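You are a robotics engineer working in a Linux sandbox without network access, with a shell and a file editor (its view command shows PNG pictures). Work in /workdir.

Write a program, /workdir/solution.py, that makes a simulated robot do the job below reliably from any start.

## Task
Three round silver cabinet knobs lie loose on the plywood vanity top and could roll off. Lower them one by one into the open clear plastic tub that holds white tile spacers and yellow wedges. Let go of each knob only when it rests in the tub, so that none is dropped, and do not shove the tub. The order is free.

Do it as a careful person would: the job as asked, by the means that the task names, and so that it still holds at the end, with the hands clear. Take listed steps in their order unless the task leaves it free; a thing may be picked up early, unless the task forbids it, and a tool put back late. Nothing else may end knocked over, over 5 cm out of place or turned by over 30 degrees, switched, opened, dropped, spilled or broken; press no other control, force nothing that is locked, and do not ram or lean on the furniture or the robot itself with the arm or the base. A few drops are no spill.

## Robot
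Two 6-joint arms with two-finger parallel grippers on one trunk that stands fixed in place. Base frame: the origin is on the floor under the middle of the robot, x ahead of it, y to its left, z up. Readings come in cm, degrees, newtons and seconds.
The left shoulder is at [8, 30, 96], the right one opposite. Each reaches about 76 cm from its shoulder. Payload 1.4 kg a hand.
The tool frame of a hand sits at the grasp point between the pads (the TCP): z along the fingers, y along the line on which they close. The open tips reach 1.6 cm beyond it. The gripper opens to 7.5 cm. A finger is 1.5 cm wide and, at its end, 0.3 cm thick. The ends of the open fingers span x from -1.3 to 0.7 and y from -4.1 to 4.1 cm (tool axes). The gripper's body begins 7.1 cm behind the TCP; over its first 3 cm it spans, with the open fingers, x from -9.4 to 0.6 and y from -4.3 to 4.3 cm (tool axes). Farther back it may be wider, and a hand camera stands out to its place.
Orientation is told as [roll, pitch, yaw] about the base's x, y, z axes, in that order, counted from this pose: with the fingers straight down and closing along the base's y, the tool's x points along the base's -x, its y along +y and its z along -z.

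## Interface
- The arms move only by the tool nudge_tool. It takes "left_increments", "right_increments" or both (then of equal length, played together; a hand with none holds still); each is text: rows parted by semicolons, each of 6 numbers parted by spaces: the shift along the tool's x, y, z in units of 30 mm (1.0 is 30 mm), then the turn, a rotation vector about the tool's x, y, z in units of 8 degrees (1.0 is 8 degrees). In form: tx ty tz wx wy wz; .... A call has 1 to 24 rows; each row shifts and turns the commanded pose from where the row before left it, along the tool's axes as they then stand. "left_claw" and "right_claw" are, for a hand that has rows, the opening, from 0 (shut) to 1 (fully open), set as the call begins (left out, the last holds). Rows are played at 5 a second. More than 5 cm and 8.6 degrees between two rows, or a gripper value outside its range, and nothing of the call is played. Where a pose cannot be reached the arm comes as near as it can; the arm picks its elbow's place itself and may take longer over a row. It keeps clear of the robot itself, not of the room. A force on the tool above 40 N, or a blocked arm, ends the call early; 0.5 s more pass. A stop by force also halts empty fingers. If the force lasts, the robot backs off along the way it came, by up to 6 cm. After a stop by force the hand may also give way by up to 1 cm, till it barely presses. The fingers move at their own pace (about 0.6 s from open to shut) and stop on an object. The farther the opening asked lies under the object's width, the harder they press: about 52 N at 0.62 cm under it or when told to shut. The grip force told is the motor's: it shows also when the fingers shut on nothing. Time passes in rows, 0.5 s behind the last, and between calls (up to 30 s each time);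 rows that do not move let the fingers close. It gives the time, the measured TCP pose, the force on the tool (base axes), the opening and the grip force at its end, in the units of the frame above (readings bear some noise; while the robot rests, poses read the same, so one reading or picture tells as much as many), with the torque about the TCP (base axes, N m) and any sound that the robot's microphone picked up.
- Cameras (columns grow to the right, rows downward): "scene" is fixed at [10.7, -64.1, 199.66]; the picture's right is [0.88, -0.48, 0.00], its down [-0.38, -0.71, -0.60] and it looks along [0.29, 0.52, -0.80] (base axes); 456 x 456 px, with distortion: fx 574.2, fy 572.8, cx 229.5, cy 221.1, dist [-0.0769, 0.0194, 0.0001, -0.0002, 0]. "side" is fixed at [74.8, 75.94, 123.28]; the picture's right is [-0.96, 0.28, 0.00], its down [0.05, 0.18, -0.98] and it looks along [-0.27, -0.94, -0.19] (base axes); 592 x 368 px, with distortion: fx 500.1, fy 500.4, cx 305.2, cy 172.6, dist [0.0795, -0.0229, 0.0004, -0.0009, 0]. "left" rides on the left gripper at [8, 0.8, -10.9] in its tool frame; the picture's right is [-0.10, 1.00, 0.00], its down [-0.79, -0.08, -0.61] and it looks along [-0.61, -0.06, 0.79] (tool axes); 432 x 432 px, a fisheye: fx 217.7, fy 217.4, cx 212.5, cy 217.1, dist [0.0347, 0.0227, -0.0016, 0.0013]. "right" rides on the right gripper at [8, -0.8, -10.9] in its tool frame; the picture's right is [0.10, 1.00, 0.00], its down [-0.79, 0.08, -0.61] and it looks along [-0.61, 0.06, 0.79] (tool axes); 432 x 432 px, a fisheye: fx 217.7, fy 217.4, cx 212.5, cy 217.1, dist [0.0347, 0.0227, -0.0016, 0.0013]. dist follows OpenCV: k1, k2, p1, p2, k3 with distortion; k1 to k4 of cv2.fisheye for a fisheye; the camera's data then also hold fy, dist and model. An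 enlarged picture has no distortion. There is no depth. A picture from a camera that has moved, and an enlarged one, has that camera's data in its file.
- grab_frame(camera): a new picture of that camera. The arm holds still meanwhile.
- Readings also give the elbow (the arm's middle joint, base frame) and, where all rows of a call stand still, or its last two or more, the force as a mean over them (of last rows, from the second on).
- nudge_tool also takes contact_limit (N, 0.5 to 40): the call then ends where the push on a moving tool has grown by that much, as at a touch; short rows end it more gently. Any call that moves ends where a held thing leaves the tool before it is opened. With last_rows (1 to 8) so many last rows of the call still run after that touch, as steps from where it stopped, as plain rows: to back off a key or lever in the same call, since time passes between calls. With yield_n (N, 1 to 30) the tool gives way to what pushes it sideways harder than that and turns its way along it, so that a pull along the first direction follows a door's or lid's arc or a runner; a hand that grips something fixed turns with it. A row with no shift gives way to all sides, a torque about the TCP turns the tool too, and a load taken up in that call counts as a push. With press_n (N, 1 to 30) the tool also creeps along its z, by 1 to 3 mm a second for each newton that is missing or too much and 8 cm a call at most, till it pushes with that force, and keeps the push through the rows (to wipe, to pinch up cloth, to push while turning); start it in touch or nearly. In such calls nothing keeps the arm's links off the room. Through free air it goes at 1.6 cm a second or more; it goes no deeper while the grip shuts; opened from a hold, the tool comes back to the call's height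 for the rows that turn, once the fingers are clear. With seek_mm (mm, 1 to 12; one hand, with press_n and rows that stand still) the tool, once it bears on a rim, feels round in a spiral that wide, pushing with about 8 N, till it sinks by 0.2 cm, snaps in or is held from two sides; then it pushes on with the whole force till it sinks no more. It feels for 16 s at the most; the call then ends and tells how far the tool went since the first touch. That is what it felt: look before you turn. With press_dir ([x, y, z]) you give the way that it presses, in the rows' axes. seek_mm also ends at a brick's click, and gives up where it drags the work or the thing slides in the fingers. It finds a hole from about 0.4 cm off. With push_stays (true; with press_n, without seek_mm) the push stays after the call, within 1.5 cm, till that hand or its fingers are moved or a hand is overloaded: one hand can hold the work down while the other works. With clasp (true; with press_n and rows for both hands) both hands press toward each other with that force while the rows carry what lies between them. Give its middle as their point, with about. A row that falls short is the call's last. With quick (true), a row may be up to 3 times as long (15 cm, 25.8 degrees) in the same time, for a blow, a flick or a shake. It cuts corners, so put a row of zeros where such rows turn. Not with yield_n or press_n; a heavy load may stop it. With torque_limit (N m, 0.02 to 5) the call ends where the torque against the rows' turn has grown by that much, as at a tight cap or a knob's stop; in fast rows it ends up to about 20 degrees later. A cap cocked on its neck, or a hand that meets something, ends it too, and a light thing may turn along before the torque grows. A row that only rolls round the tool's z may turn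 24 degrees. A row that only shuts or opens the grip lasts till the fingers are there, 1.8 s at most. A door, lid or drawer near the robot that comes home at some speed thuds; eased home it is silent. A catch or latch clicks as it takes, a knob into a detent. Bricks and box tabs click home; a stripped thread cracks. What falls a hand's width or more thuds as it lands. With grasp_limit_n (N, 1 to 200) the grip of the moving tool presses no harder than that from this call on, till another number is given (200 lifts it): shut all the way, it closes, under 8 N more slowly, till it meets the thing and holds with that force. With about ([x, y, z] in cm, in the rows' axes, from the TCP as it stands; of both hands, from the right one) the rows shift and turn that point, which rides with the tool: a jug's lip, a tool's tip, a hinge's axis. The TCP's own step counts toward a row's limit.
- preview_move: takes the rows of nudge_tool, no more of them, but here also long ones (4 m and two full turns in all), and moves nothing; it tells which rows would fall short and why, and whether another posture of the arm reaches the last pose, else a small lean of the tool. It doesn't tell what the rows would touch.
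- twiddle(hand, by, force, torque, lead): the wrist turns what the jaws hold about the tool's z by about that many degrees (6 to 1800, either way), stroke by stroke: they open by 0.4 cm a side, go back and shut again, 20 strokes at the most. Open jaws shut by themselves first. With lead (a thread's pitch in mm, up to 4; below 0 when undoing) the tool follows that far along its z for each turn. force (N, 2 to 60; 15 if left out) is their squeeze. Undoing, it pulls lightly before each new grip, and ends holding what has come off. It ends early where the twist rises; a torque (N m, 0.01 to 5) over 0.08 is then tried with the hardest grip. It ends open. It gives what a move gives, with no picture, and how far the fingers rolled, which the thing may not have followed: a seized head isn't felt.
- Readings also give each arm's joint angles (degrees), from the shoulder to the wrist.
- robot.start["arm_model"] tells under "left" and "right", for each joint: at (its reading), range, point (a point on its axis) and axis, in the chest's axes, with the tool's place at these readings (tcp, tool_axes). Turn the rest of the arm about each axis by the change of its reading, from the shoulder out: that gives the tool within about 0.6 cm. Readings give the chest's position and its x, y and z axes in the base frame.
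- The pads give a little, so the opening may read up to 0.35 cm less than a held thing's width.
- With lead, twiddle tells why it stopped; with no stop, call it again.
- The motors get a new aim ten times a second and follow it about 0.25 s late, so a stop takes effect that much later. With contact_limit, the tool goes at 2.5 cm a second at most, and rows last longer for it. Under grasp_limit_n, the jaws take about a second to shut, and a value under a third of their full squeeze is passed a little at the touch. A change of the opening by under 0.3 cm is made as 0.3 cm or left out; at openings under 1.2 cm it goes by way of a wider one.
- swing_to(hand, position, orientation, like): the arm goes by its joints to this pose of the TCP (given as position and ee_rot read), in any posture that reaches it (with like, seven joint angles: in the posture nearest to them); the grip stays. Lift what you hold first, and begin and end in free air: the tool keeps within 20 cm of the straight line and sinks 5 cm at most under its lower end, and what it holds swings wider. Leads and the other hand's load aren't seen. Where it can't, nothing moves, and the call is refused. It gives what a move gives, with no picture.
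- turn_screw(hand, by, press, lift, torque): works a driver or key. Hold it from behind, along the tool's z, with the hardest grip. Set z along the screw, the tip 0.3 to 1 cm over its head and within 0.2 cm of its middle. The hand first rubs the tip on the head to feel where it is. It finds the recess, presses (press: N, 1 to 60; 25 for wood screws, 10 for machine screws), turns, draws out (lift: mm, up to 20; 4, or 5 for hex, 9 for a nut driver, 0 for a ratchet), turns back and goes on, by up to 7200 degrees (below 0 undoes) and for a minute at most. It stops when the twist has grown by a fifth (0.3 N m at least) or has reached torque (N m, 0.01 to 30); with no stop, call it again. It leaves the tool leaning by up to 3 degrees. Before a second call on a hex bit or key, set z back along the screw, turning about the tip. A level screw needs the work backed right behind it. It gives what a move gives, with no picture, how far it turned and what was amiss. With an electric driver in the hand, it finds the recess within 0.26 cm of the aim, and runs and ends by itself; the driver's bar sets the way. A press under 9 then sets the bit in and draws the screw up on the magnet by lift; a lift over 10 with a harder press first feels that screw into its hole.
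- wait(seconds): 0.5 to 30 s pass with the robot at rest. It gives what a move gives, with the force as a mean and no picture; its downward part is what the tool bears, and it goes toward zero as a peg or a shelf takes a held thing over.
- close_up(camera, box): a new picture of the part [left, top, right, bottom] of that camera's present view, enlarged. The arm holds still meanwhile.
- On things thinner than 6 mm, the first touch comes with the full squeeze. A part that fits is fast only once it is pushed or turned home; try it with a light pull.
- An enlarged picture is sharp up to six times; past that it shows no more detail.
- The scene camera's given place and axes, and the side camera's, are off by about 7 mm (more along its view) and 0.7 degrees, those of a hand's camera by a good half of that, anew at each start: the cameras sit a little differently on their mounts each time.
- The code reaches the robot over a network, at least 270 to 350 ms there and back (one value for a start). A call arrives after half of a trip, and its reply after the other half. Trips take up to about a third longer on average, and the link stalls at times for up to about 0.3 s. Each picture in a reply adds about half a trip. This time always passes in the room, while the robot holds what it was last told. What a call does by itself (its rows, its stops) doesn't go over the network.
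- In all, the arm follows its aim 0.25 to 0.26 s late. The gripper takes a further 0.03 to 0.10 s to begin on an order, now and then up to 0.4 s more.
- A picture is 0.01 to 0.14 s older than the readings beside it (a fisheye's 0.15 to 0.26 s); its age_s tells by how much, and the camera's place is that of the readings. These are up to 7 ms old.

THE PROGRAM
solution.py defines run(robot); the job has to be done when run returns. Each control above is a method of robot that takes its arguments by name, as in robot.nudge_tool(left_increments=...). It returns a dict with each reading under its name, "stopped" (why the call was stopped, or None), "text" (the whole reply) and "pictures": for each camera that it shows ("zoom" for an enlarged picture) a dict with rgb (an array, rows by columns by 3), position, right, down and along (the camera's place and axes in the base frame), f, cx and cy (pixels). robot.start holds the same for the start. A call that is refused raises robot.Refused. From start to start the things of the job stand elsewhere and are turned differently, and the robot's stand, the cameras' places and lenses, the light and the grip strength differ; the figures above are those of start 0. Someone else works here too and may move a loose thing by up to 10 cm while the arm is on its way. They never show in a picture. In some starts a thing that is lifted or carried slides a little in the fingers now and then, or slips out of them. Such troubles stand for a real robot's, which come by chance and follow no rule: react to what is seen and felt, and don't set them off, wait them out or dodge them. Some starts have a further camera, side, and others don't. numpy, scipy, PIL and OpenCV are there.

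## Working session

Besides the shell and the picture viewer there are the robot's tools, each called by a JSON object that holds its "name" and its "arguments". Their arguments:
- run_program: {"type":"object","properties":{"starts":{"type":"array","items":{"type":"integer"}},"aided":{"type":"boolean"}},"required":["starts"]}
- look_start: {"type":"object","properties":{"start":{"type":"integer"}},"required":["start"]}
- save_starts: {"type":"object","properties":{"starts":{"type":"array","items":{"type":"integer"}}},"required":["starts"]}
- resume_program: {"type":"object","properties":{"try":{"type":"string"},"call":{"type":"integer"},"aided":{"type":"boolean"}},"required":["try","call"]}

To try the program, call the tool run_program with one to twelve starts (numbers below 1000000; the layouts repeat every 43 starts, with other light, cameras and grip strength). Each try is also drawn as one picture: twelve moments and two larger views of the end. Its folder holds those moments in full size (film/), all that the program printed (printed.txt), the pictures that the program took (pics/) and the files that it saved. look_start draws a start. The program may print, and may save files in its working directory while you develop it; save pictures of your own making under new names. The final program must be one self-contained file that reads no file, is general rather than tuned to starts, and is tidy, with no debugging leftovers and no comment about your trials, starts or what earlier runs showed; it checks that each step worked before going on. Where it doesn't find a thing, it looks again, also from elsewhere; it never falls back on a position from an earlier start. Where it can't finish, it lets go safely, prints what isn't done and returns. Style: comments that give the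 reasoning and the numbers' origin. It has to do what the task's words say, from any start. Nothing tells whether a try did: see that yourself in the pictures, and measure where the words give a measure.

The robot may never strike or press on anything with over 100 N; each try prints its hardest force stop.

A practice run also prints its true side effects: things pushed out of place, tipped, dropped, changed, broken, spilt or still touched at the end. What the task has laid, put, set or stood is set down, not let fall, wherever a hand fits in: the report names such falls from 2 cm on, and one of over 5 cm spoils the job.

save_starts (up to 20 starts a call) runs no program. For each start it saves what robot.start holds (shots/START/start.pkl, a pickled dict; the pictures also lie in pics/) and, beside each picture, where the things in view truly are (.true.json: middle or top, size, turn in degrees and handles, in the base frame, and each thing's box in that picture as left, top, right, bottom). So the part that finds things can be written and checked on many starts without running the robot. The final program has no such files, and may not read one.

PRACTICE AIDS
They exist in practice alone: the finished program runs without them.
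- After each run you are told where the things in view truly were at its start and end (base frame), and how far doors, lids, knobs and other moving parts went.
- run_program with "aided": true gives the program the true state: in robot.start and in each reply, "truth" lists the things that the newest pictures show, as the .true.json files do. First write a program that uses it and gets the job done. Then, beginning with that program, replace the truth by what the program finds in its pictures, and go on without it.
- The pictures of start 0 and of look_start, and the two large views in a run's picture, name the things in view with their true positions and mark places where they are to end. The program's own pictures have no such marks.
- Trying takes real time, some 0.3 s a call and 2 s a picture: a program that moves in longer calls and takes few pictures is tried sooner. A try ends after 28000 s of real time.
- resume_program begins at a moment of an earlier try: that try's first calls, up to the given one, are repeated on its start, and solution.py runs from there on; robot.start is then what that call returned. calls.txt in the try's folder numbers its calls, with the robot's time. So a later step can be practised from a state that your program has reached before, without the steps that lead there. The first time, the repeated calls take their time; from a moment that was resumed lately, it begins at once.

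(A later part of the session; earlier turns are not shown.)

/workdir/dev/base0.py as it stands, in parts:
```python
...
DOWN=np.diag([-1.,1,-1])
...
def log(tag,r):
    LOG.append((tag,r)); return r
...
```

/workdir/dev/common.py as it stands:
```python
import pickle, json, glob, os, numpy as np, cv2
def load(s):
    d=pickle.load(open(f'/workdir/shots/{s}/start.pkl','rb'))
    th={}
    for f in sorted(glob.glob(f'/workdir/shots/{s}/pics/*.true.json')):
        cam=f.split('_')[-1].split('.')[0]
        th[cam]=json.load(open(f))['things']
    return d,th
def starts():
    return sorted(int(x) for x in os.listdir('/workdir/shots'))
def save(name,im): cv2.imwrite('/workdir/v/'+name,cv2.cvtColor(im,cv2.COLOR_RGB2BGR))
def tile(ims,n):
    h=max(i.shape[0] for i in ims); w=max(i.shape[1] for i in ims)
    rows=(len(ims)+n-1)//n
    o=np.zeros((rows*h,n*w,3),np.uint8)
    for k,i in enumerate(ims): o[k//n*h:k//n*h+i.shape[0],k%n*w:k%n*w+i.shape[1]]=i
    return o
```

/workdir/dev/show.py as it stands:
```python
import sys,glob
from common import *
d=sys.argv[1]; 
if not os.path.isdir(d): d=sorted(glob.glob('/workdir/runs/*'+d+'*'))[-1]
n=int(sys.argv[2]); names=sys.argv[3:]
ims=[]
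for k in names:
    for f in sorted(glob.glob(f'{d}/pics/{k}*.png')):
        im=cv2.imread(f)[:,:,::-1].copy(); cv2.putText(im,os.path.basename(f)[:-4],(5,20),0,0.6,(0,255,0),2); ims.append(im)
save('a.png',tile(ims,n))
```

View /workdir/v/a.png

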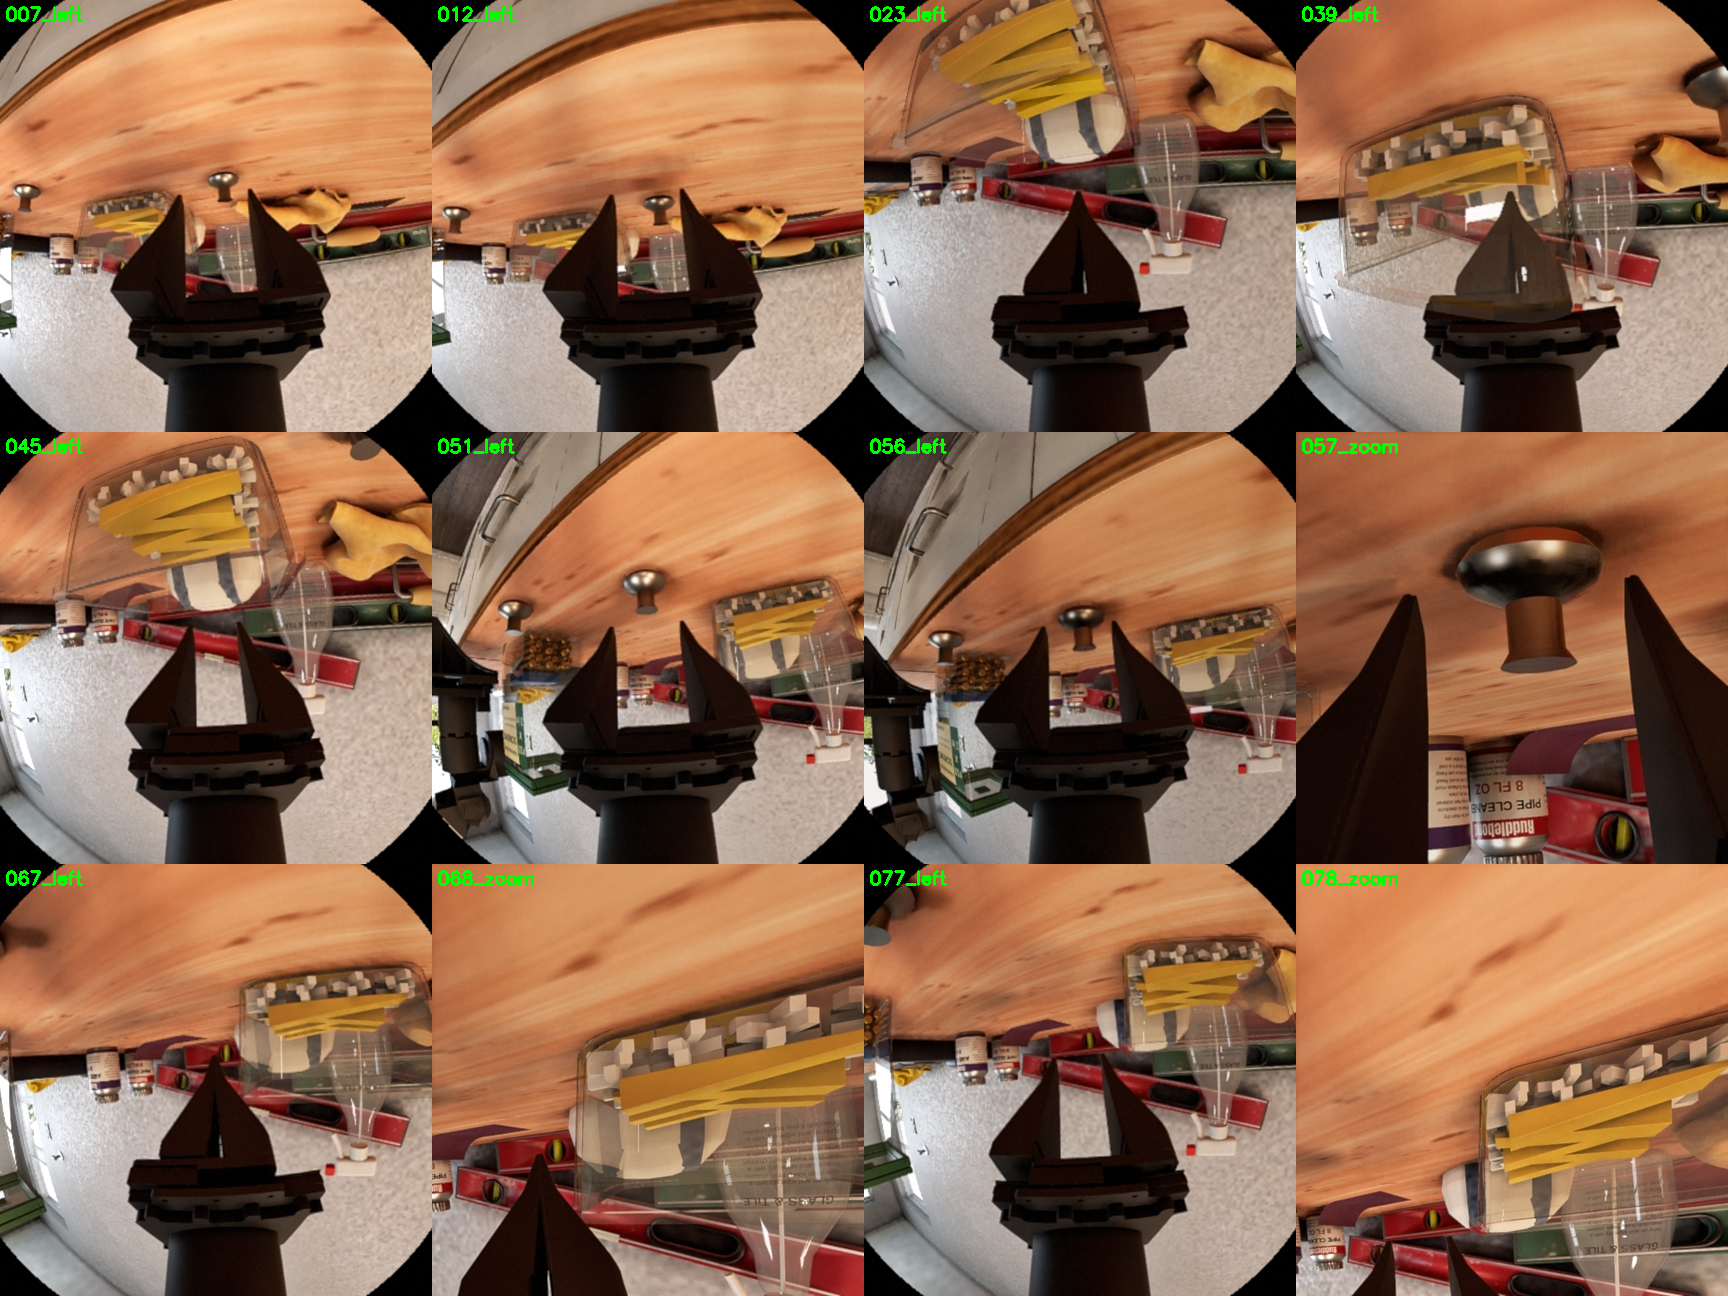

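```bash
cd /workdir/dev; cat > p0.py <<'E'
from common import *
import math,time
from scipy.spatial.transform import Rotation as Rot
np.set_printoptions(precision=1,suppress=True,linewidth=200)
UP=np.array([0,0,1.]); DOWN=np.diag([-1.,1,-1]); TIP=np.array([0.7,0,1.6]); TOP=89.6
def dot(a,b): return (a*b).sum(-1)
def tool(head,tilt,roll=0):
    a=np.stack(np.broadcast_arrays(head,-np.asarray(tilt),roll),-1)
    return Rot.from_euler('ZYZ',a,degrees=True).as_matrix()@DOWN
class Kin:
    def __init__(self, model, chest):
        at, axis = np.array(model["at"]), np.array(model["axis"])
        point = np.array(model["point"]) + chest
        axes = np.array(model["tool_axes"]).T
        self.limits = np.array(model["range"])[[0, 1, 3, 4, 5, 6]]
        self.base = point[0]
        wrist = point[6] + axis[6] * ((point[5] - point[6]) @ axis[6])
        self.wrist_in_tool = axes.T @ (wrist - chest - model["tcp"])
        ahead = np.cross(axis[1], UP)
        self.shoulder = np.array([(point[1] - self.base) @ ahead, point[1][2]])
        self.lengths = np.linalg.norm(np.diff([point[1], point[3], point[4], wrist], axis=0), axis=1)
        self.signs = np.sign([axis[0][2], 1, 1, 1, axis[5] @ ahead * axes[:, 0] @ -ahead, axis[6] @ axes[:, 2]])
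        self.zero = np.zeros(6)
        self.zero = at[[0, 1, 3, 4, 5, 6]] - self.solve((chest + model["tcp"])[None], axes[None])[0][0]
    def solve(self, p, R):
        wrist = p + R @ self.wrist_in_tool
        d = wrist - self.base
        turn = np.arctan2(d[:,1], d[:,0])
        ahead = np.c_[np.cos(turn), np.sin(turn), 0*turn]
        across = np.cross(UP, ahead)
        z = R[:,:, 2]
        pitch = np.arctan2(dot(z,ahead), z[:,2])%(2*np.pi)
        along=lambda a: ahead*np.sin(a)[:,None]+UP*np.cos(a)[:,None]
        link = along(pitch)
        upper, fore, hand = self.lengths
        u = dot(d,ahead) - self.shoulder[0] - hand * np.sin(pitch)
        v = wrist[:,2] - self.shoulder[1] - hand * np.cos(pitch)
        span = np.hypot(u, v)
        bend = np.arccos(np.clip((span**2 - upper**2 - fore**2) / (2 * upper * fore), -1, 1))
        lift = np.arctan2(u, v) - np.arctan2(fore * np.sin(bend), upper + fore * np.cos(bend))
        swing_axis = np.cross(across, link)
        roll = np.arctan2(-dot(R[:,:, 1],swing_axis), dot(R[:,:, 0],swing_axis))
        q = np.degrees(np.c_[turn, lift, bend, pitch - lift - bend, np.arcsin(dot(z,across)), roll])
        knee=wrist-hand*link; fa=along(lift+bend)
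        balls=np.stack([knee-fa*k for k in (0,4,8,12,16)]+[wrist-4*link,wrist-6*swing_axis,wrist-6*swing_axis-3*link],1)
        return q * self.signs + self.zero, upper + fore - span,balls
    def ok(self,p,R,slack=0.7):
        q,s,b=self.solve(p,R)
        return (s>slack)&np.all((q>self.limits[:,0]+4)&(q<self.limits[:,1]-4),1)
def hand(w):
    z=np.arange(1.6,-6.4,-0.6)
    back=np.interp(-z,[-1.6,1.3,4.5],[0.7,0.95,1.6]); th=np.interp(-z,[-1.6,0.4,5],[0.3,0.57,2.2]); front=np.interp(-z,[-1.6,2.5,5],[-0.42,-4.2,-9])
    P=[]
    for s in (1,-1):
        P+=[np.c_[back,s*(w/2+0*z),z,0*z],np.c_[back,s*(w/2+th),z,0*z],np.c_[front,s*(w/2+th),z,0*z],np.c_[(front+back)/2,s*(w/2+th),z,0*z][2::2]]
    P.append([(x,y,-8.4,1.6) for x in (-8,-5.5,-3,-0.4) for y in (-2.9,0,2.9)])
    P.append([(-4.4,0,z,3) for z in (-11,-13.5,-16)])
    P.append([(x,0,-12.1,0.9) for x in (0,1.5,3,4.5,6)]+[(8.4,0.8,-11.3,1.7)])
    return np.vstack(P)
def rbox(xy,c,yaw,half,r):
    a=math.radians(yaw); d=np.abs((xy-c)@np.array([[math.cos(a),-math.sin(a)],[math.sin(a),math.cos(a)]]))-(half-r)
    return np.linalg.norm(np.maximum(d,0),axis=-1)+np.minimum(d.max(-1),0)-r
def clear(W,kin,p,R,w,knobs):
    H=hand(w); P=p[:,None]+np.einsum('nij,kj->nki',R,H[:,:3]); r=H[:,3]
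    B=kin.solve(p,R)[2]; P=np.concatenate([P,B],1); r=np.r_[r,[4]*B.shape[1]]
    z=P[...,2]-TOP; xy=P[...,:2]
    j=np.hypot(np.maximum(rbox(xy,W['jar'],-88,np.array([5.2,4.3]),0.5),0),np.maximum(z-16.8,0))-r
    s=rbox(xy,W['tub'],W['yaw'],np.array([6.75,7.5]),2.0)
    t=np.hypot(np.maximum(np.abs(s+0.2+0.09*np.maximum(7.8-z,0))-0.2,0),np.maximum(z-7.8,0))-r
    tb=np.where(r>0,z-r,9)
    k=np.full(len(p),9.)
    for K in knobs:
        k=np.minimum(k,(np.linalg.norm(P-K-UP*0.8,axis=-1)-1.65-r).min(1))
    return np.c_[j.min(1),t.min(1),tb.min(1),k]
def world(s):
    d,th=load(s); al={}
    for l in th.values():
        for t in l: al[(t['name'],tuple(t['centre']))]=t
    ks=[np.array(t['centre'])-UP*1.2 for t in al.values() if 'knob' in t['name']]
    tub=[t for t in al.values() if 'tub' in t['name']][0]
    sc=np.array([t['centre'] for t in al.values() if 'construction' in t['name']]).mean(0)
    return d,dict(jar=sc[:2]+[1.8,0],tub=np.array(tub['centre'][:2]),yaw=tub['yaw'],knobs=ks)
if __name__=='__main__':
  for s in starts():
    d,W=world(s); print('start',s,W['tub'],W['yaw'],'jar',W['jar'])
    for side in ('left','right'):
        kin=Kin(d['arm_model'][side],np.array(d['chest position']))
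        for i,K in enumerate(W['knobs']):
            az=math.degrees(math.atan2(*(K-kin.base)[1::-1]))
            h,t=[a.ravel() for a in np.meshgrid(az+np.arange(-90,91,7.5),np.arange(5,61,2.5))]
            R=tool(h,t); p=K+UP*1.2-R@TIP; m=kin.ok(p,R)
            if not m.any(): print('   ',side,K[:2],'unreachable'); continue
            c=clear(W,kin,p[m],R[m],4.5,[k for j,k in enumerate(W['knobs']) if j!=i]); sc=np.minimum(c.min(1),2.5)-0.005*np.abs(h[m]-az)-0.005*np.abs(t[m]-25); b=sc.argmax()
            print('   ',side,K[:2],'dh %.0f tilt %.0f'%(h[m][b]-az,t[m][b]),c[b])
        az=math.degrees(math.atan2(*(W['tub']-kin.base[:2])[::-1]))
        for zt in (93.2,94.0):
            h,t,x,y=[a.ravel() for a in np.meshgrid(az+np.arange(-60,61,10),np.arange(15,66,5),np.arange(-4,4.1,1),np.arange(-4,4.1,1))]
            R=tool(h,t); p=np.c_[W['tub'][0]+x,W['tub'][1]+y,0*x+zt]-R@TIP; m=kin.ok(p,R)
            if not m.any(): print('   ',side,'tub unreachable'); continue
            h,t,x,y=h[m],t[m],x[m],y[m]
            c=clear(W,kin,p[m],R[m],3.0,[]); sc=c.min(1); b=sc.argmax()
            n=[len({(a,b_) for a,b_ in zip(x[sc>mm],y[sc>mm])}) for mm in (0.5,1.0)]
            print('   ',side,'TUB zt',zt,'dh %.0f tilt %.0f'%(h[b]-az,t[b]),x[b],y[b],c[b],'spots',n)
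E
time python p0.py
```

```text
start 0 [66.5  4.9] -94.0 jar [ 53.5 -19.7]
    left [54.1 18.9] dh 0 tilt 25 [27.7  3.7  7.9  9. ]
    left [ 46.7 -11.1] dh 0 tilt 40 [ 2.6 12.1  4.4  6.2]
    left [52.  -1.1] dh 0 tilt 35 [7.4 2.7 5.7 7.1]
    left TUB zt 93.2 dh 20 tilt 55 2.0 1.0 [16.4  1.2  3.   9. ] spots [24, 5]
    left TUB zt 94.0 dh 10 tilt 55 2.0 -1.0 [15.8  1.8  3.8  9. ] spots [30, 17]
    right [54.1 18.9] dh 0 tilt 55 [16.4  5.3  0.6  9. ]
    right [ 46.7 -11.1] dh -52 tilt 45 [ 2.5 12.2  3.2  7.1]
    right [52.  -1.1] dh 0 tilt 28 [7.4 2.8 7.4 6.7]
    right TUB zt 93.2 dh -10 tilt 60 1.0 -2.0 [5.4 0.  1.7 9. ] spots [0, 0]
    right TUB zt 94.0 dh 0 tilt 65 2.0 1.0 [4.9 0.2 1.2 9. ] spots [0, 0]
start 1 [61.5  0.7] -90.0 jar [ 48.5 -19.7]
    left [56.1 27.4] dh 0 tilt 25 [37.5 15.6  7.9  6.4]
    left [50.3 -3.7] dh 30 tilt 45 [6.  2.5 3.2 9. ]
    left [47.3 20.5] dh 0 tilt 25 [29.2  8.8  7.9  6.8]
    left TUB zt 93.2 dh 20 tilt 50 2.0 -1.0 [11.2  2.   4.3  9. ] spots [33, 17]
    left TUB zt 94.0 dh 30 tilt 55 3.0 0.0 [10.7  2.3  3.8  9. ] spots [46, 26]
    right [56.1 27.4] unreachable
    right [50.3 -3.7] dh -8 tilt 45 [4.2 2.6 3.2 9. ]
    right [47.3 20.5] dh 0 tilt 48 [16.4  9.8  2.5  8.6]
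    right TUB zt 93.2 dh -10 tilt 50 2.0 1.0 [4.8 1.7 4.3 9. ] spots [29, 13]
    right TUB zt 94.0 dh -20 tilt 55 3.0 1.0 [5.7 2.2 3.8 9. ] spots [36, 23]
start 2 [61.2  5.4] 14.0 jar [ 48.5 -19.7]
    left [58.4 26. ] dh 0 tilt 25 [36.3  8.   7.9  9. ]
    left [ 47.2 -10. ] dh -37 tilt 45 [2.3 5.6 3.2 2.5]
    left [49.2  7.1] dh 8 tilt 48 [16.8  2.5  2.5  9. ]
    left TUB zt 93.2 dh 30 tilt 50 3.0 0.0 [14.6  2.   4.3  9. ] spots [46, 28]
    left TUB zt 94.0 dh 30 tilt 50 3.0 0.0 [14.9  2.2  5.1  9. ] spots [53, 38]
    right [58.4 26. ] unreachable
    right [ 47.2 -10. ] dh -82 tilt 50 [1.3 7.6 1.9 7.4]
    right [49.2  7.1] dh 0 tilt 48 [10.6  2.5  2.5  9. ]
    right TUB zt 93.2 dh -10 tilt 55 3.0 0.0 [5.3 1.2 3.  9. ] spots [18, 3]
    right TUB zt 94.0 dh -20 tilt 60 4.0 0.0 [6.3 1.6 2.5 9. ] spots [24, 16]
start 3 [59.2  7.9] 57.0 jar [ 48.4 -14.8]
    left [55.8 34.2] dh 0 tilt 25 [38.9 13.1  7.9  9. ]
    left [42.8  0.5] dh 0 tilt 25 [3.  4.9 7.9 4.7]
    left [43.   9.7] dh 0 tilt 25 [12.5  3.3  7.9  4.8]
    left TUB zt 93.2 dh 0 tilt 35 1.0 0.0 [14.6  2.5  8.1  9. ] spots [54, 40]
    left TUB zt 94.0 dh -10 tilt 35 0.0 0.0 [14.1  3.   8.9  9. ] spots [64, 48]
    right [55.8 34.2] unreachable
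    right [42.8  0.5] dh 0 tilt 25 [4.5 5.3 7.9 5. ]
    right [43.   9.7] dh 0 tilt 25 [12.4  2.7  7.9  5. ]
    right TUB zt 93.2 dh 10 tilt 55 1.0 3.0 [3.3 1.2 3.  9. ] spots [15, 7]
    right TUB zt 94.0 dh 20 tilt 60 1.0 4.0 [2.3 1.6 2.5 9. ] spots [23, 14]
start 4 [54.1 -3.4] -60.0 jar [ 43.4 -19.8]
    left [51.5 26.7] dh 0 tilt 25 [36.9 16.7  7.9  7.6]
    left [39.5 -9. ] dh 0 tilt 48 [2.5 4.1 2.5 9. ]
    left [47.  15.2] dh 0 tilt 25 [23.8  6.5  7.9  8.1]
    left TUB zt 93.2 dh -20 tilt 40 1.0 -2.0 [7.5 2.8 6.8 9. ] spots [45, 33]
    left TUB zt 94.0 dh -30 tilt 45 1.0 -2.0 [7.7 2.6 6.4 9. ] spots [57, 43]
    right [51.5 26.7] unreachable
    right [39.5 -9. ] dh -82 tilt 48 [2.6 4.1 2.5 9. ]
    right [47.  15.2] dh 0 tilt 38 [11.1  7.1  5.   9. ]
    right TUB zt 93.2 dh 0 tilt 30 0.0 0.0 [3.8 2.8 9.  9. ] spots [60, 46]
    right TUB zt 94.0 dh 0 tilt 30 0.0 0.0 [3.8 3.1 9.  9. ] spots [68, 53]
start 5 [61.   1.3] 163.0 jar [ 48.4 -14.8]
    left [41.7 18.3] dh 0 tilt 25 [21.8 11.3  7.9  3. ]
    left [47.6 -1.6] dh 0 tilt 40 [2.5 2.6 4.4 9. ]
    left [45.5 24.5] dh 0 tilt 25 [28.7 11.9  7.9  3.1]
    left TUB zt 93.2 dh 10 tilt 50 3.0 0.0 [9.4 2.2 4.3 9. ] spots [35, 26]
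    left TUB zt 94.0 dh 10 tilt 50 3.0 0.0 [9.4 2.5 5.1 9. ] spots [47, 32]
    right [41.7 18.3] dh 0 tilt 38 [15.9 13.2  5.   5.1]
    right [47.6 -1.6] dh -22 tilt 32 [2.8 2.6 6.2 9. ]
    right [45.5 24.5] dh 0 tilt 52 [15.3 13.4  1.2  2.6]
    right TUB zt 93.2 dh -30 tilt 55 3.0 -1.0 [3.  1.2 3.  9. ] spots [21, 4]
    right TUB zt 94.0 dh -30 tilt 55 3.0 -1.0 [3.3 1.5 3.8 9. ] spots [29, 11]
start 6 [66.4 -0.1] -77.0 jar [ 53.5 -19.7]
    left [56.9 24.5] dh 0 tilt 25 [34.2 13.6  7.9  5.6]
    left [53.6 -7.6] dh -8 tilt 48 [2.7 3.3 2.5 9. ]
    left [48.6 18.8] dh 0 tilt 25 [27.5 10.4  7.9  5.8]
    left TUB zt 93.2 dh -10 tilt 60 2.0 -2.0 [12.3  0.3  1.7  9. ] spots [0, 0]
    left TUB zt 94.0 dh 10 tilt 60 2.0 -1.0 [11.4  0.7  2.5  9. ] spots [2, 0]
    right [56.9 24.5] unreachable
    right [53.6 -7.6] dh -22 tilt 28 [2.4 2.5 7.4 9. ]
    right [48.6 18.8] dh 0 tilt 48 [19.1 12.5  2.5  7.4]
    right TUB zt 93.2 dh -10 tilt 60 3.0 0.0 [3.4 0.9 1.7 9. ] spots [4, 0]
    right TUB zt 94.0 dh -10 tilt 60 2.0 1.0 [4.7 1.1 2.5 9. ] spots [21, 5]
start 7 [65.4  9.4] -175.0 jar [ 53.4 -14.8]
    left [53.6 18.9] dh 0 tilt 30 [22.8  2.6  6.8  9. ]
    left [59.5 -4.7] dh 8 tilt 48 [1.1 1.9 2.5 3.3]
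    left [54.   2.8] dh 0 tilt 45 [7.4 2.5 3.2 6.2]
    left TUB zt 93.2 dh 10 tilt 50 3.0 0.0 [15.9  1.9  4.3  9. ] spots [32, 20]
    left TUB zt 94.0 dh 30 tilt 55 3.0 2.0 [14.7  2.1  3.8  9. ] spots [37, 30]
    right [53.6 18.9] dh 0 tilt 55 [13.2  2.6  0.6  7.6]
    right [59.5 -4.7] dh -45 tilt 50 [1.1 2.2 1.9 2.9]
    right [54.   2.8] dh 0 tilt 38 [5.4 2.5 5.  5.1]
    right TUB zt 93.2 dh -30 tilt 65 -3.0 -2.0 [9.4 0.  0.4 9. ] spots [0, 0]
    right TUB zt 94.0 dh 0 tilt 65 0.0 1.0 [4.2 0.  1.2 9. ] spots [0, 0]
start 8 [59.7  6.2] 47.0 jar [ 48.4 -14.8]
    left [43.8 33.9] dh 0 tilt 25 [38.9 17.2  7.9  9. ]
    left [44.2 -4.3] dh -8 tilt 48 [2.5 7.  2.5 4.7]
    left [41.9 10.3] dh 0 tilt 25 [13.2  5.   7.9  9. ]
    left TUB zt 93.2 dh -20 tilt 40 1.0 -1.0 [12.5  2.6  6.8  9. ] spots [55, 37]
    left TUB zt 94.0 dh -20 tilt 40 1.0 -1.0 [12.5  2.8  7.6  9. ] spots [63, 45]
    right [43.8 33.9] unreachable
    right [44.2 -4.3] dh -82 tilt 48 [2.5 7.  2.5 4.9]
    right [41.9 10.3] dh 0 tilt 25 [13.3  4.6  7.9  9. ]
    right TUB zt 93.2 dh 10 tilt 55 2.0 3.0 [2.1 1.7 3.  9. ] spots [22, 10]
    right TUB zt 94.0 dh 10 tilt 55 2.0 2.0 [2.5 2.  3.8 9. ] spots [31, 17]
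start 9 [63.  -2.4] -2.0 jar [ 48.5 -24.7]
    left [59.9 15.5] dh 0 tilt 28 [31.2  5.7  7.4  9. ]
    left [ 49.8 -15.5] dh -30 tilt 50 [1.9 3.6 1.9 4.3]
    left [41.1  3.1] dh 0 tilt 25 [15.6  8.6  7.9  9. ]
    left TUB zt 93.2 dh 30 tilt 60 4.0 2.0 [14.4  1.1  1.7  9. ] spots [9, 2]
    left TUB zt 94.0 dh 20 tilt 60 4.0 0.0 [15.1  1.3  2.5  9. ] spots [23, 11]
    right [59.9 15.5] dh 0 tilt 60 [12.9  2.  -0.7  4.2]
    right [ 49.8 -15.5] dh -75 tilt 52 [1.1 4.9 1.2 2.8]
    right [41.1  3.1] dh 0 tilt 25 [17.   8.7  7.9  9. ]
    right TUB zt 93.2 dh -30 tilt 55 3.0 -2.0 [6.9 1.4 3.  9. ] spots [29, 12]
    right TUB zt 94.0 dh -30 tilt 55 3.0 -1.0 [7.3 2.1 3.8 9. ] spots [37, 23]
start 10 [55.8  1.8] -104.0 jar [ 43.4 -24.8]
    left [56.1 14.7] dh -8 tilt 40 [30.5  1.9  4.4  1.9]
    left [ 43.6 -14. ] dh -23 tilt 48 [2.7 3.8 2.5 9. ]
    left [50.4 13.2] dh -22 tilt 48 [28.3  2.3  2.5  2. ]
    left TUB zt 93.2 dh 10 tilt 40 2.0 -1.0 [18.1  2.7  6.8  9. ] spots [58, 39]
    left TUB zt 94.0 dh 10 tilt 40 2.0 -1.0 [18.1  2.9  7.6  9. ] spots [63, 52]
    right [56.1 14.7] dh -30 tilt 58 [14.7  0.  -0.1  1.8]
    right [ 43.6 -14. ] dh -82 tilt 48 [1.9 4.9 2.5 9. ]
    right [50.4 13.2] dh -45 tilt 55 [17.5  0.6  0.6  3.6]
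    right TUB zt 93.2 dh 40 tilt 50 0.0 3.0 [5.5 2.1 4.3 9. ] spots [54, 39]
    right TUB zt 94.0 dh -40 tilt 50 3.0 0.0 [9.7 2.6 5.1 9. ] spots [61, 45]
start 11 [56.5  0.7] -90.0 jar [ 43.4 -19.8]
    left [38.9 11.8] dh 0 tilt 25 [19.6  7.6  7.9  5.7]
    left [42.5 -9.8] dh -30 tilt 48 [2.4 3.6 2.5 3.5]
    left [45.6  6.8] dh 0 tilt 40 [15.8  2.5  4.4  4.3]
    left TUB zt 93.2 dh 30 tilt 40 1.0 0.0 [11.6  2.7  6.8  9. ] spots [56, 42]
    left TUB zt 94.0 dh 20 tilt 45 2.0 -1.0 [11.6  2.7  6.4  9. ] spots [60, 51]
    right [38.9 11.8] dh 0 tilt 25 [14.5  7.3  7.9  4.2]
    right [42.5 -9.8] dh -82 tilt 50 [1.3 4.5 1.9 7.3]
    right [45.6  6.8] dh -38 tilt 48 [13.7  2.7  2.5  2.5]
    right TUB zt 93.2 dh -30 tilt 45 2.0 0.0 [5.9 2.5 5.6 9. ] spots [51, 39]
    right TUB zt 94.0 dh -20 tilt 45 2.0 1.0 [6.1 2.8 6.4 9. ] spots [62, 50]
start 12 [60.3  1.4] 112.0 jar [ 48.5 -19.7]
    left [51.5 21.9] dh 0 tilt 25 [31.2  9.3  7.9  9. ]
    left [ 41.1 -14.1] dh 15 tilt 48 [ 2.5 12.4  2.5  6.5]
    left [44. -2.] dh 0 tilt 25 [5.4 3.6 7.9 8. ]
    left TUB zt 93.2 dh -30 tilt 50 1.0 -3.0 [11.8  1.9  4.3  9. ] spots [43, 25]
    left TUB zt 94.0 dh -40 tilt 55 1.0 -3.0 [12.6  2.2  3.8  9. ] spots [48, 34]
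    right [51.5 21.9] dh 0 tilt 55 [14.8  8.   0.6  9. ]
    right [ 41.1 -14.1] dh -45 tilt 48 [ 3.  12.8  2.5  7.7]
    right [44. -2.] dh 0 tilt 25 [6.7 3.7 7.9 7.4]
    right TUB zt 93.2 dh 0 tilt 50 2.0 2.0 [5.  2.3 4.3 9. ] spots [35, 23]
    right TUB zt 94.0 dh 0 tilt 50 2.0 2.0 [5.3 2.4 5.1 9. ] spots [47, 30]
start 13 [64.  -1.2] -58.0 jar [ 53.8 -24.7]
    left [63.6 17.9] dh 0 tilt 35 [33.2  6.   5.7  9. ]
    left [ 54.5 -16.2] dh -22 tilt 55 [1.4 3.  0.6 0.8]
    left [46.1  0.2] dh 0 tilt 25 [12.7  3.2  7.9  9. ]
    left TUB zt 93.2 dh -30 tilt 60 0.0 -4.0 [13.3  0.8  1.7  9. ] spots [10, 0]
    left TUB zt 94.0 dh -20 tilt 60 2.0 -3.0 [14.3  1.3  2.5  9. ] spots [20, 8]
    right [63.6 17.9] unreachable
    right [ 54.5 -16.2] dh -75 tilt 52 [0.5 3.9 1.2 0.7]
    right [46.1  0.2] dh 0 tilt 25 [14.4  3.1  7.9  9. ]
    right TUB zt 93.2 dh 0 tilt 55 3.0 1.0 [7.  1.7 3.  9. ] spots [27, 17]
    right TUB zt 94.0 dh 10 tilt 55 2.0 2.0 [6.9 2.3 3.8 9. ] spots [36, 23]
start 14 [ 62.8 -15.2] -5.0 jar [ 48.5 -24.7]
    left [60.3 14.8] dh 0 tilt 30 [30.6 17.3  6.8  8.8]
    left [48.2  1.2] dh 0 tilt 25 [13.6  7.5  7.9  3.3]
    left [47.1  8.2] dh 0 tilt 25 [20.9 12.1  7.9  2.9]
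    left TUB zt 93.2 dh -20 tilt 55 -4.0 4.0 [7. 0. 3. 9.] spots [0, 0]
    left TUB zt 94.0 dh -10 tilt 55 -4.0 3.0 [6.  0.  3.8 9. ] spots [0, 0]
    right [60.3 14.8] dh 0 tilt 60 [12.6 13.4 -0.7 -0.8]
    right [48.2  1.2] dh 0 tilt 25 [13.2  8.4  7.9  2.8]
    right [47.1  8.2] dh 0 tilt 28 [15.5 14.2  7.4  3. ]
    right TUB zt 93.2 dh -20 tilt 40 2.0 -1.0 [3.5 2.6 6.8 9. ] spots [51, 38]
    right TUB zt 94.0 dh -20 tilt 45 2.0 -1.0 [3.5 2.7 6.4 9. ] spots [62, 44]
start 15 [59.7 -0.3] -88.0 jar [ 48.5 -19.7]
    left [41.9  8. ] dh 0 tilt 25 [15.7  5.6  7.9  9. ]
    left [48.4 -7.3] dh 30 tilt 48 [2.5 2.8 2.5 9. ]
    left [58.1 12.3] dh -8 tilt 48 [22.6  2.5  2.5  8.7]
    left TUB zt 93.2 dh 30 tilt 50 2.0 0.0 [9.6 2.1 4.3 9. ] spots [39, 23]
    left TUB zt 94.0 dh 30 tilt 50 2.0 0.0 [9.8 2.6 5.1 9. ] spots [49, 34]
    right [41.9  8. ] dh 0 tilt 25 [15.7  5.6  7.9  9. ]
    right [48.4 -7.3] dh -22 tilt 40 [2.5 2.8 4.4 9. ]
    right [58.1 12.3] dh -30 tilt 58 [12.8  1.3 -0.1 -0.2]
    right TUB zt 93.2 dh -30 tilt 50 2.0 0.0 [6.8 2.1 4.3 9. ] spots [41, 22]
    right TUB zt 94.0 dh -20 tilt 50 3.0 1.0 [6.2 2.5 5.1 9. ] spots [48, 31]
start 16 [66.  -7.1] -15.0 jar [ 53.5 -24.7]
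    left [51.5 21.1] dh 0 tilt 25 [35.  15.7  7.9  9. ]
    left [ 49.4 -13.9] dh -8 tilt 45 [2.5 5.2 3.2 4. ]
    left [53.7 -5.7] dh 0 tilt 40 [8.3 2.7 4.4 5.1]
    left TUB zt 93.2 dh -10 tilt 50 -4.0 3.0 [12.2  0.   4.3  9. ] spots [0, 0]
    left TUB zt 94.0 dh 10 tilt 65 2.0 1.0 [11.8  0.1  1.2  9. ] spots [0, 0]
    right [51.5 21.1] dh 0 tilt 55 [21.7 16.4  0.6  9. ]
    right [ 49.4 -13.9] dh -68 tilt 48 [2.5 5.5 2.5 4.2]
    right [53.7 -5.7] dh 0 tilt 45 [6.9 2.5 3.2 3.3]
    right TUB zt 93.2 dh -20 tilt 55 3.0 -1.0 [5.4 1.2 3.  9. ] spots [21, 5]
    right TUB zt 94.0 dh -20 tilt 55 3.0 0.0 [6.  1.6 3.8 9. ] spots [29, 14]
start 17 [59.9 -7. ] 130.0 jar [ 48.5 -24.7]
    left [55.5 14.7] dh 0 tilt 25 [29.1  7.4  7.9  9. ]
    left [44.3  3.2] dh -37 tilt 25 [16.   5.2  7.9  2.7]
    left [42.9 -2.7] dh -15 tilt 22 [9.3 2.7 8.5 2.6]
    left TUB zt 93.2 dh -10 tilt 55 1.0 -3.0 [8.9 1.3 3.  9. ] spots [16, 5]
    left TUB zt 94.0 dh -20 tilt 55 0.0 -3.0 [8.5 1.5 3.8 9. ] spots [25, 14]
    right [55.5 14.7] dh -8 tilt 50 [15.1  8.8  1.9  1.5]
    right [44.3  3.2] dh 0 tilt 25 [15.9  6.9  7.9  2.9]
    right [42.9 -2.7] dh 8 tilt 25 [11.   4.   7.9  2.6]
    right TUB zt 93.2 dh 10 tilt 40 2.0 1.0 [4.7 2.6 6.8 9. ] spots [54, 37]
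    right TUB zt 94.0 dh 0 tilt 40 2.0 0.0 [6.  2.7 7.6 9. ] spots [62, 46]
start 18 [58.9  2.8] 111.0 jar [ 48.5 -19.7]
    left [48.8 29.8] dh 0 tilt 25 [39.7 16.1  7.9  9. ]
    left [42.8 -5.6] dh 0 tilt 30 [2.6 5.6 6.8 9. ]
    left [44.2  9.8] dh 0 tilt 25 [17.6  4.2  7.9  9. ]
    left TUB zt 93.2 dh -40 tilt 50 1.0 -3.0 [12.6  2.1  4.3  9. ] spots [51, 33]
    left TUB zt 94.0 dh -30 tilt 45 1.0 -2.0 [12.7  2.3  6.4  9. ] spots [60, 42]
    right [48.8 29.8] unreachable
    right [42.8 -5.6] dh 0 tilt 25 [4.  5.1 7.9 9. ]
    right [44.2  9.8] dh 0 tilt 28 [14.7  2.9  7.4  9. ]
    right TUB zt 93.2 dh -10 tilt 50 2.0 1.0 [6.7 2.3 4.3 9. ] spots [36, 20]
    right TUB zt 94.0 dh 0 tilt 50 2.0 2.0 [6.4 2.6 5.1 9. ] spots [50, 33]
start 19 [64.3  1.2] -90.0 jar [ 53.5 -19.7]
    left [47.4 18.4] dh 0 tilt 25 [27.1  8.2  7.9  9. ]
    left [47.4  0.4] dh 0 tilt 25 [7.9 3.6 7.9 9. ]
    left [62.9 11.7] dh -45 tilt 50 [23.1  2.1  1.9  8.5]
    left TUB zt 93.2 dh 20 tilt 55 2.0 0.0 [12.   1.1  3.   9. ] spots [22, 4]
    left TUB zt 94.0 dh 20 tilt 55 2.0 0.0 [12.   1.9  3.8  9. ] spots [29, 14]
    right [47.4 18.4] dh 0 tilt 45 [19.6 10.4  3.2  9. ]
    right [47.4  0.4] dh 0 tilt 25 [9.5 3.6 7.9 9. ]
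    right [62.9 11.7] dh 0 tilt 60 [ 9.4 -0.9 -0.7  0.9]
    right TUB zt 93.2 dh -20 tilt 60 3.0 0.0 [6.3 0.8 1.7 9. ] spots [10, 0]
    right TUB zt 94.0 dh -20 tilt 60 3.0 0.0 [6.6 1.4 2.5 9. ] spots [22, 8]
real	0m10.228s
user	0m9.867s
sys	0m0.472s
```

```bash
cd /workdir; python - <<'E'
import re,glob,numpy as np
for f in sorted(glob.glob('runs/*/printed.txt')):
    print(f); last=None
    for l in open(f):
        m=re.search(r'(left|right) t ([\d.]+) cmd \[(.*?)\] err \[(.*?)\] rerr \[(.*?)\] F \[(.*?)\]',l)
        if not m: continue
        c,e,r,F=[np.array(m.group(i).split(),float) for i in (3,4,5,6)]
        b=np.array([6,30 if m.group(1)=='left' else -30]); rad=np.linalg.norm(c[:2]-b); u=(c[:2]-b)/rad
        if last is not None and np.linalg.norm(c-last)>1.5: print('  rad %.0f z %.0f dz %.1f drad %.1f | ez %.2f erad %.2f elat %.2f'%(rad,c[2],c[2]-last[2],(c-last)[:2]@u,e[2],e[:2]@u,u[0]*e[1]-u[1]*e[0]),F)
        last=c
E
```

```text
runs/002_start0/printed.txt
  rad 44 z 108 dz -0.7 drad 10.8 | ez -7.29 erad -9.43 elat 3.28 [-7.2  0.6 -3.2]
  rad 44 z 104 dz -4.0 drad 2.4 | ez -8.08 erad -9.67 elat -0.12 [ 4.9 -2.6  1.9]
runs/003_start0/printed.txt
  rad 39 z 102 dz 3.3 drad 5.9 | ez -0.23 erad 0.11 elat 0.12 [1.5 0.2 1.2]
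  rad 51 z 103 dz 1.0 drad 12.1 | ez 0.22 erad -0.23 elat 0.07 [-9.5  3.  -5.3]
  rad 49 z 101 dz -2.3 drad -2.3 | ez -0.37 erad -0.17 elat -0.25 [ 7.9 -1.9  3. ]
  rad 49 z 96 dz -5.0 drad 0.0 | ez 0.35 erad -0.02 elat -0.06 [-1.2  0.6  1.8]
  rad 49 z 92 dz -3.0 drad 0.0 | ez 0.64 erad 0.05 elat -0.09 [-2.4 -0.4  1.1]
  rad 49 z 103 dz 11.0 drad 0.0 | ez -0.48 erad 0.09 elat -0.07 [-6.6  1.2 -5.4]
  rad 64 z 102 dz -1.1 drad 16.3 | ez 0.33 erad 0.19 elat 0.18 [ 7.2 -2.1  0.9]
  rad 64 z 94 dz -8.5 drad 0.0 | ez 8.37 erad 0.13 elat 0.25 [ 4.5 -0.7  0.9]
  rad 65 z 102 dz 8.4 drad 0.1 | ez -0.68 erad -0.13 elat -0.08 [ 0.2 -0.5 -2.1]
  rad 64 z 110 dz 8.0 drad -0.9 | ez -6.78 erad 0.56 elat 0.30 [ 2.8 -0.8  0.9]
runs/004_start0/printed.txt
  rad 39 z 102 dz 3.3 drad 5.9 | ez -0.23 erad 0.11 elat 0.12 [1.5 0.2 1.2]
  rad 49 z 100 dz -1.9 drad 10.1 | ez 0.26 erad -0.32 elat 0.24 [-8.7  2.8 -3.9]
  rad 49 z 95 dz -5.5 drad 0.0 | ez 0.84 erad -0.07 elat 0.15 [ 1.  -0.2  1.9]
  rad 49 z 91 dz -2.4 drad 0.0 | ez 0.73 erad -0.05 elat 0.06 [-0.1  1.   1.8]
  rad 49 z 102 dz 11.0 drad 0.0 | ez -0.54 erad 0.08 elat -0.07 [-6.1  2.4 -3.7]
  rad 64 z 102 dz -0.4 drad 15.4 | ez 0.41 erad -0.32 elat 0.13 [-14.2   6.3  -4.8]
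  rad 64 z 98 dz -4.5 drad 0.0 | ez -0.32 erad 0.02 elat 0.08 [ 8.8 -3.8  1. ]
  rad 62 z 102 dz 8.0 drad -2.1 | ez -1.43 erad 0.08 elat 0.10 [ 1.7 -0.7 -1.8]
  rad 55 z 102 dz -0.4 drad -5.7 | ez -0.60 erad -0.12 elat 0.21 [-5.1  3.7 -4.4]
  rad 55 z 100 dz -1.9 drad 0.4 | ez -0.79 erad -0.39 elat 0.12 [ 5.1 -3.   2.4]
  rad 55 z 95 dz -5.5 drad 0.0 | ez -0.16 erad -0.04 elat 0.08 [ 4.3 -1.1  1.4]
  rad 55 z 92 dz -2.3 drad 0.1 | ez 0.84 erad 0.11 elat 0.05 [-1.   1.   1.6]
  rad 55 z 102 dz 11.0 drad 0.0 | ez -6.75 erad -0.32 elat 0.05 [ 0.  -1.1 -0.5]
  rad 66 z 102 dz -0.2 drad 11.2 | ez -6.49 erad -0.41 elat -0.33 [ 5.5 -2.6  1.7]
  rad 66 z 98 dz -3.5 drad 0.0 | ez -5.79 erad -0.25 elat -0.36 [ 3.7 -1.2  2.8]
  rad 66 z 94 dz -5.0 drad 0.0 | ez -1.15 erad -0.36 elat -0.45 [ 0.5  0.7 -0.1]
  rad 63 z 100 dz 8.0 drad -2.1 | ez -1.36 erad 0.12 elat 0.20 [ 5.9 -3.1 -0.9]
runs/005_start1/printed.txt
  rad 42 z 98 dz -1.1 drad 18.6 | ez 0.36 erad -0.28 elat 0.08 [-7.9  2.8 -4.7]
  rad 42 z 95 dz -3.0 drad 0.0 | ez 0.70 erad 0.26 elat -0.07 [ 4.1 -0.8  3.3]
  rad 42 z 92 dz -2.4 drad -0.2 | ez 0.29 erad 0.02 elat 0.08 [ 3.9 -0.3  2.1]
  rad 43 z 95 dz 2.0 drad 0.0 | ez -0.25 erad -0.13 elat 0.12 [-3.2  0.7 -1.9]
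  rad 43 z 93 dz -2.0 drad 0.0 | ez 0.31 erad -0.06 elat 0.10 [ 3.  -0.6  1.5]
  rad 43 z 94 dz 2.0 drad 0.0 | ez -0.33 erad -0.16 elat 0.02 [-2.3  0.7 -2.8]
  rad 43 z 92 dz -2.0 drad 0.0 | ez 0.50 erad -0.02 elat 0.07 [ 1.9 -0.4  1. ]
  rad 43 z 93 dz 2.0 drad 0.0 | ez -0.54 erad -0.33 elat -0.16 [-2.7  0.5 -1.8]
  rad 43 z 91 dz -2.0 drad 0.0 | ez 0.55 erad 0.06 elat -0.11 [-0.1  0.1  2.3]
runs/005_start18/printed.txt
  rad 43 z 98 dz -1.1 drad 18.3 | ez 0.16 erad -0.27 elat 0.01 [-8.3  0.7 -3.7]
  rad 43 z 95 dz -3.0 drad 0.0 | ez 0.46 erad 0.05 elat 0.10 [ 5.2 -0.6  2.1]
  rad 43 z 93 dz -1.8 drad -0.2 | ez 0.26 erad 0.07 elat 0.10 [ 3.2 -0.1  2.3]
  rad 43 z 95 dz 2.0 drad 0.0 | ez -0.30 erad -0.21 elat 0.09 [-4.4 -0.1 -1.8]
  rad 43 z 93 dz -2.0 drad 0.0 | ez 0.40 erad -0.00 elat 0.10 [1.  0.3 1.8]
  rad 43 z 94 dz 2.0 drad 0.0 | ez -0.39 erad -0.14 elat 0.12 [-4.5  0.  -3.7]
  rad 43 z 92 dz -2.0 drad 0.0 | ez 0.27 erad 0.03 elat 0.05 [6.2 0.5 2.1]
  rad 43 z 93 dz 2.0 drad 0.0 | ez -0.39 erad -0.17 elat 0.06 [-1.8  0.5 -1.9]
  rad 43 z 91 dz -2.0 drad 0.0 | ez 0.37 erad -0.02 elat 0.11 [1.  0.2 2.2]
```

```bash
cd /workdir/dev; python show.py 002_start0 3 012 013 014 015 016; python - <<'E'
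import pickle
L=pickle.load(open('/workdir/runs/004_start0/log.pkl','rb'))
seen=set()
for tag,r in L:
    if r.get('stopped') or 'reach' in r.get('text',''): print(tag,r.get('stopped'),'|',r['text'][:400].replace('\n',' / '))
    for t in r.get('truth',[]):
        if t['name'] not in seen: seen.add(t['name']); print(t)
E
```

```text
{'name': 'cabinet knob', 'centre': [54.1, 18.9, 90.8], 'size': [3.2, 3.2, 2.5], 'yaw': 76.0, 'tilt': 0, 'foot_top_z': [89.6, 92.1]}
{'name': 'clear plastic tub', 'centre': [66.5, 4.9, 93.5], 'size': [13.5, 15.0, 7.8], 'yaw': -94.0, 'tilt': 0, 'foot_top_z': [89.6, 97.4]}
{'name': 'construction screw', 'centre': [50.9, -19.5, 90.4], 'size': [7.4, 0.7, 0.8], 'yaw': -88.0, 'tilt': 0, 'foot_top_z': [90.0, 90.8]}
{'name': 'tile spacer', 'centre': [62.2, 9.7, 91.2], 'size': [2.8, 2.8, 0.5], 'yaw': -102.0, 'tilt': 0, 'foot_top_z': [91.0, 91.5]}
{'name': 'levelling wedge', 'centre': [64.1, 4.7, 92.2], 'size': [9.0, 1.9, 1.4], 'yaw': 84.0, 'tilt': 0, 'foot_top_z': [91.5, 92.9]}
move stopped in row 4 (left hand): the held thing left the tool; the commanded pose is now the measured one | clock: 58.7 / left_position: [51.48, -0.76, 95.5] / left_ee_rot: [-0.1, -38.9, -34.1] / left_force: [0.0, -1.1, -0.5] / left_moment: [-0.02, 0.02, -0.01] / left_gripper_width: 0.0 / left_gripper_force: 34.1 / left_joint angles: [34.0, 37.4, 0.0, 66.4, 37.4, 89.9, 0.0] / left_elbow: [20.9, 19.89, 116.99] / right_position: [39.84, -30.05, 88.55] / right_ee_rot: [0.4, -0.5, 0.0] / right_force: [0.2, 0.0, -0.3] / right_momen
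move stopped in row 2 (left hand): the force on the tool changed by as much as was asked; the commanded pose now lies on the row's line, as far along as the tool got | clock: 65.7 / left_position: [64.98, 1.75, 92.35] / left_ee_rot: [-0.4, -56.6, -25.5] / left_force: [0.5, 0.7, -0.1] / left_moment: [-0.04, 0.02, -0.03] / left_gripper_width: 0.0 / left_gripper_force: 34.6 / left_joint angles: [25.5, 51.7, 0.0, 59.1, 12.6, 89.5, 0.0] / left_elbow: [26.49, 20.19, 112.39] / right_position: [39.84, -30.05, 88.55] / right_ee_rot: [0.4, -0.5, 0.0] / right_force: [0.5, -0.3, 0.4] / right_momen
```

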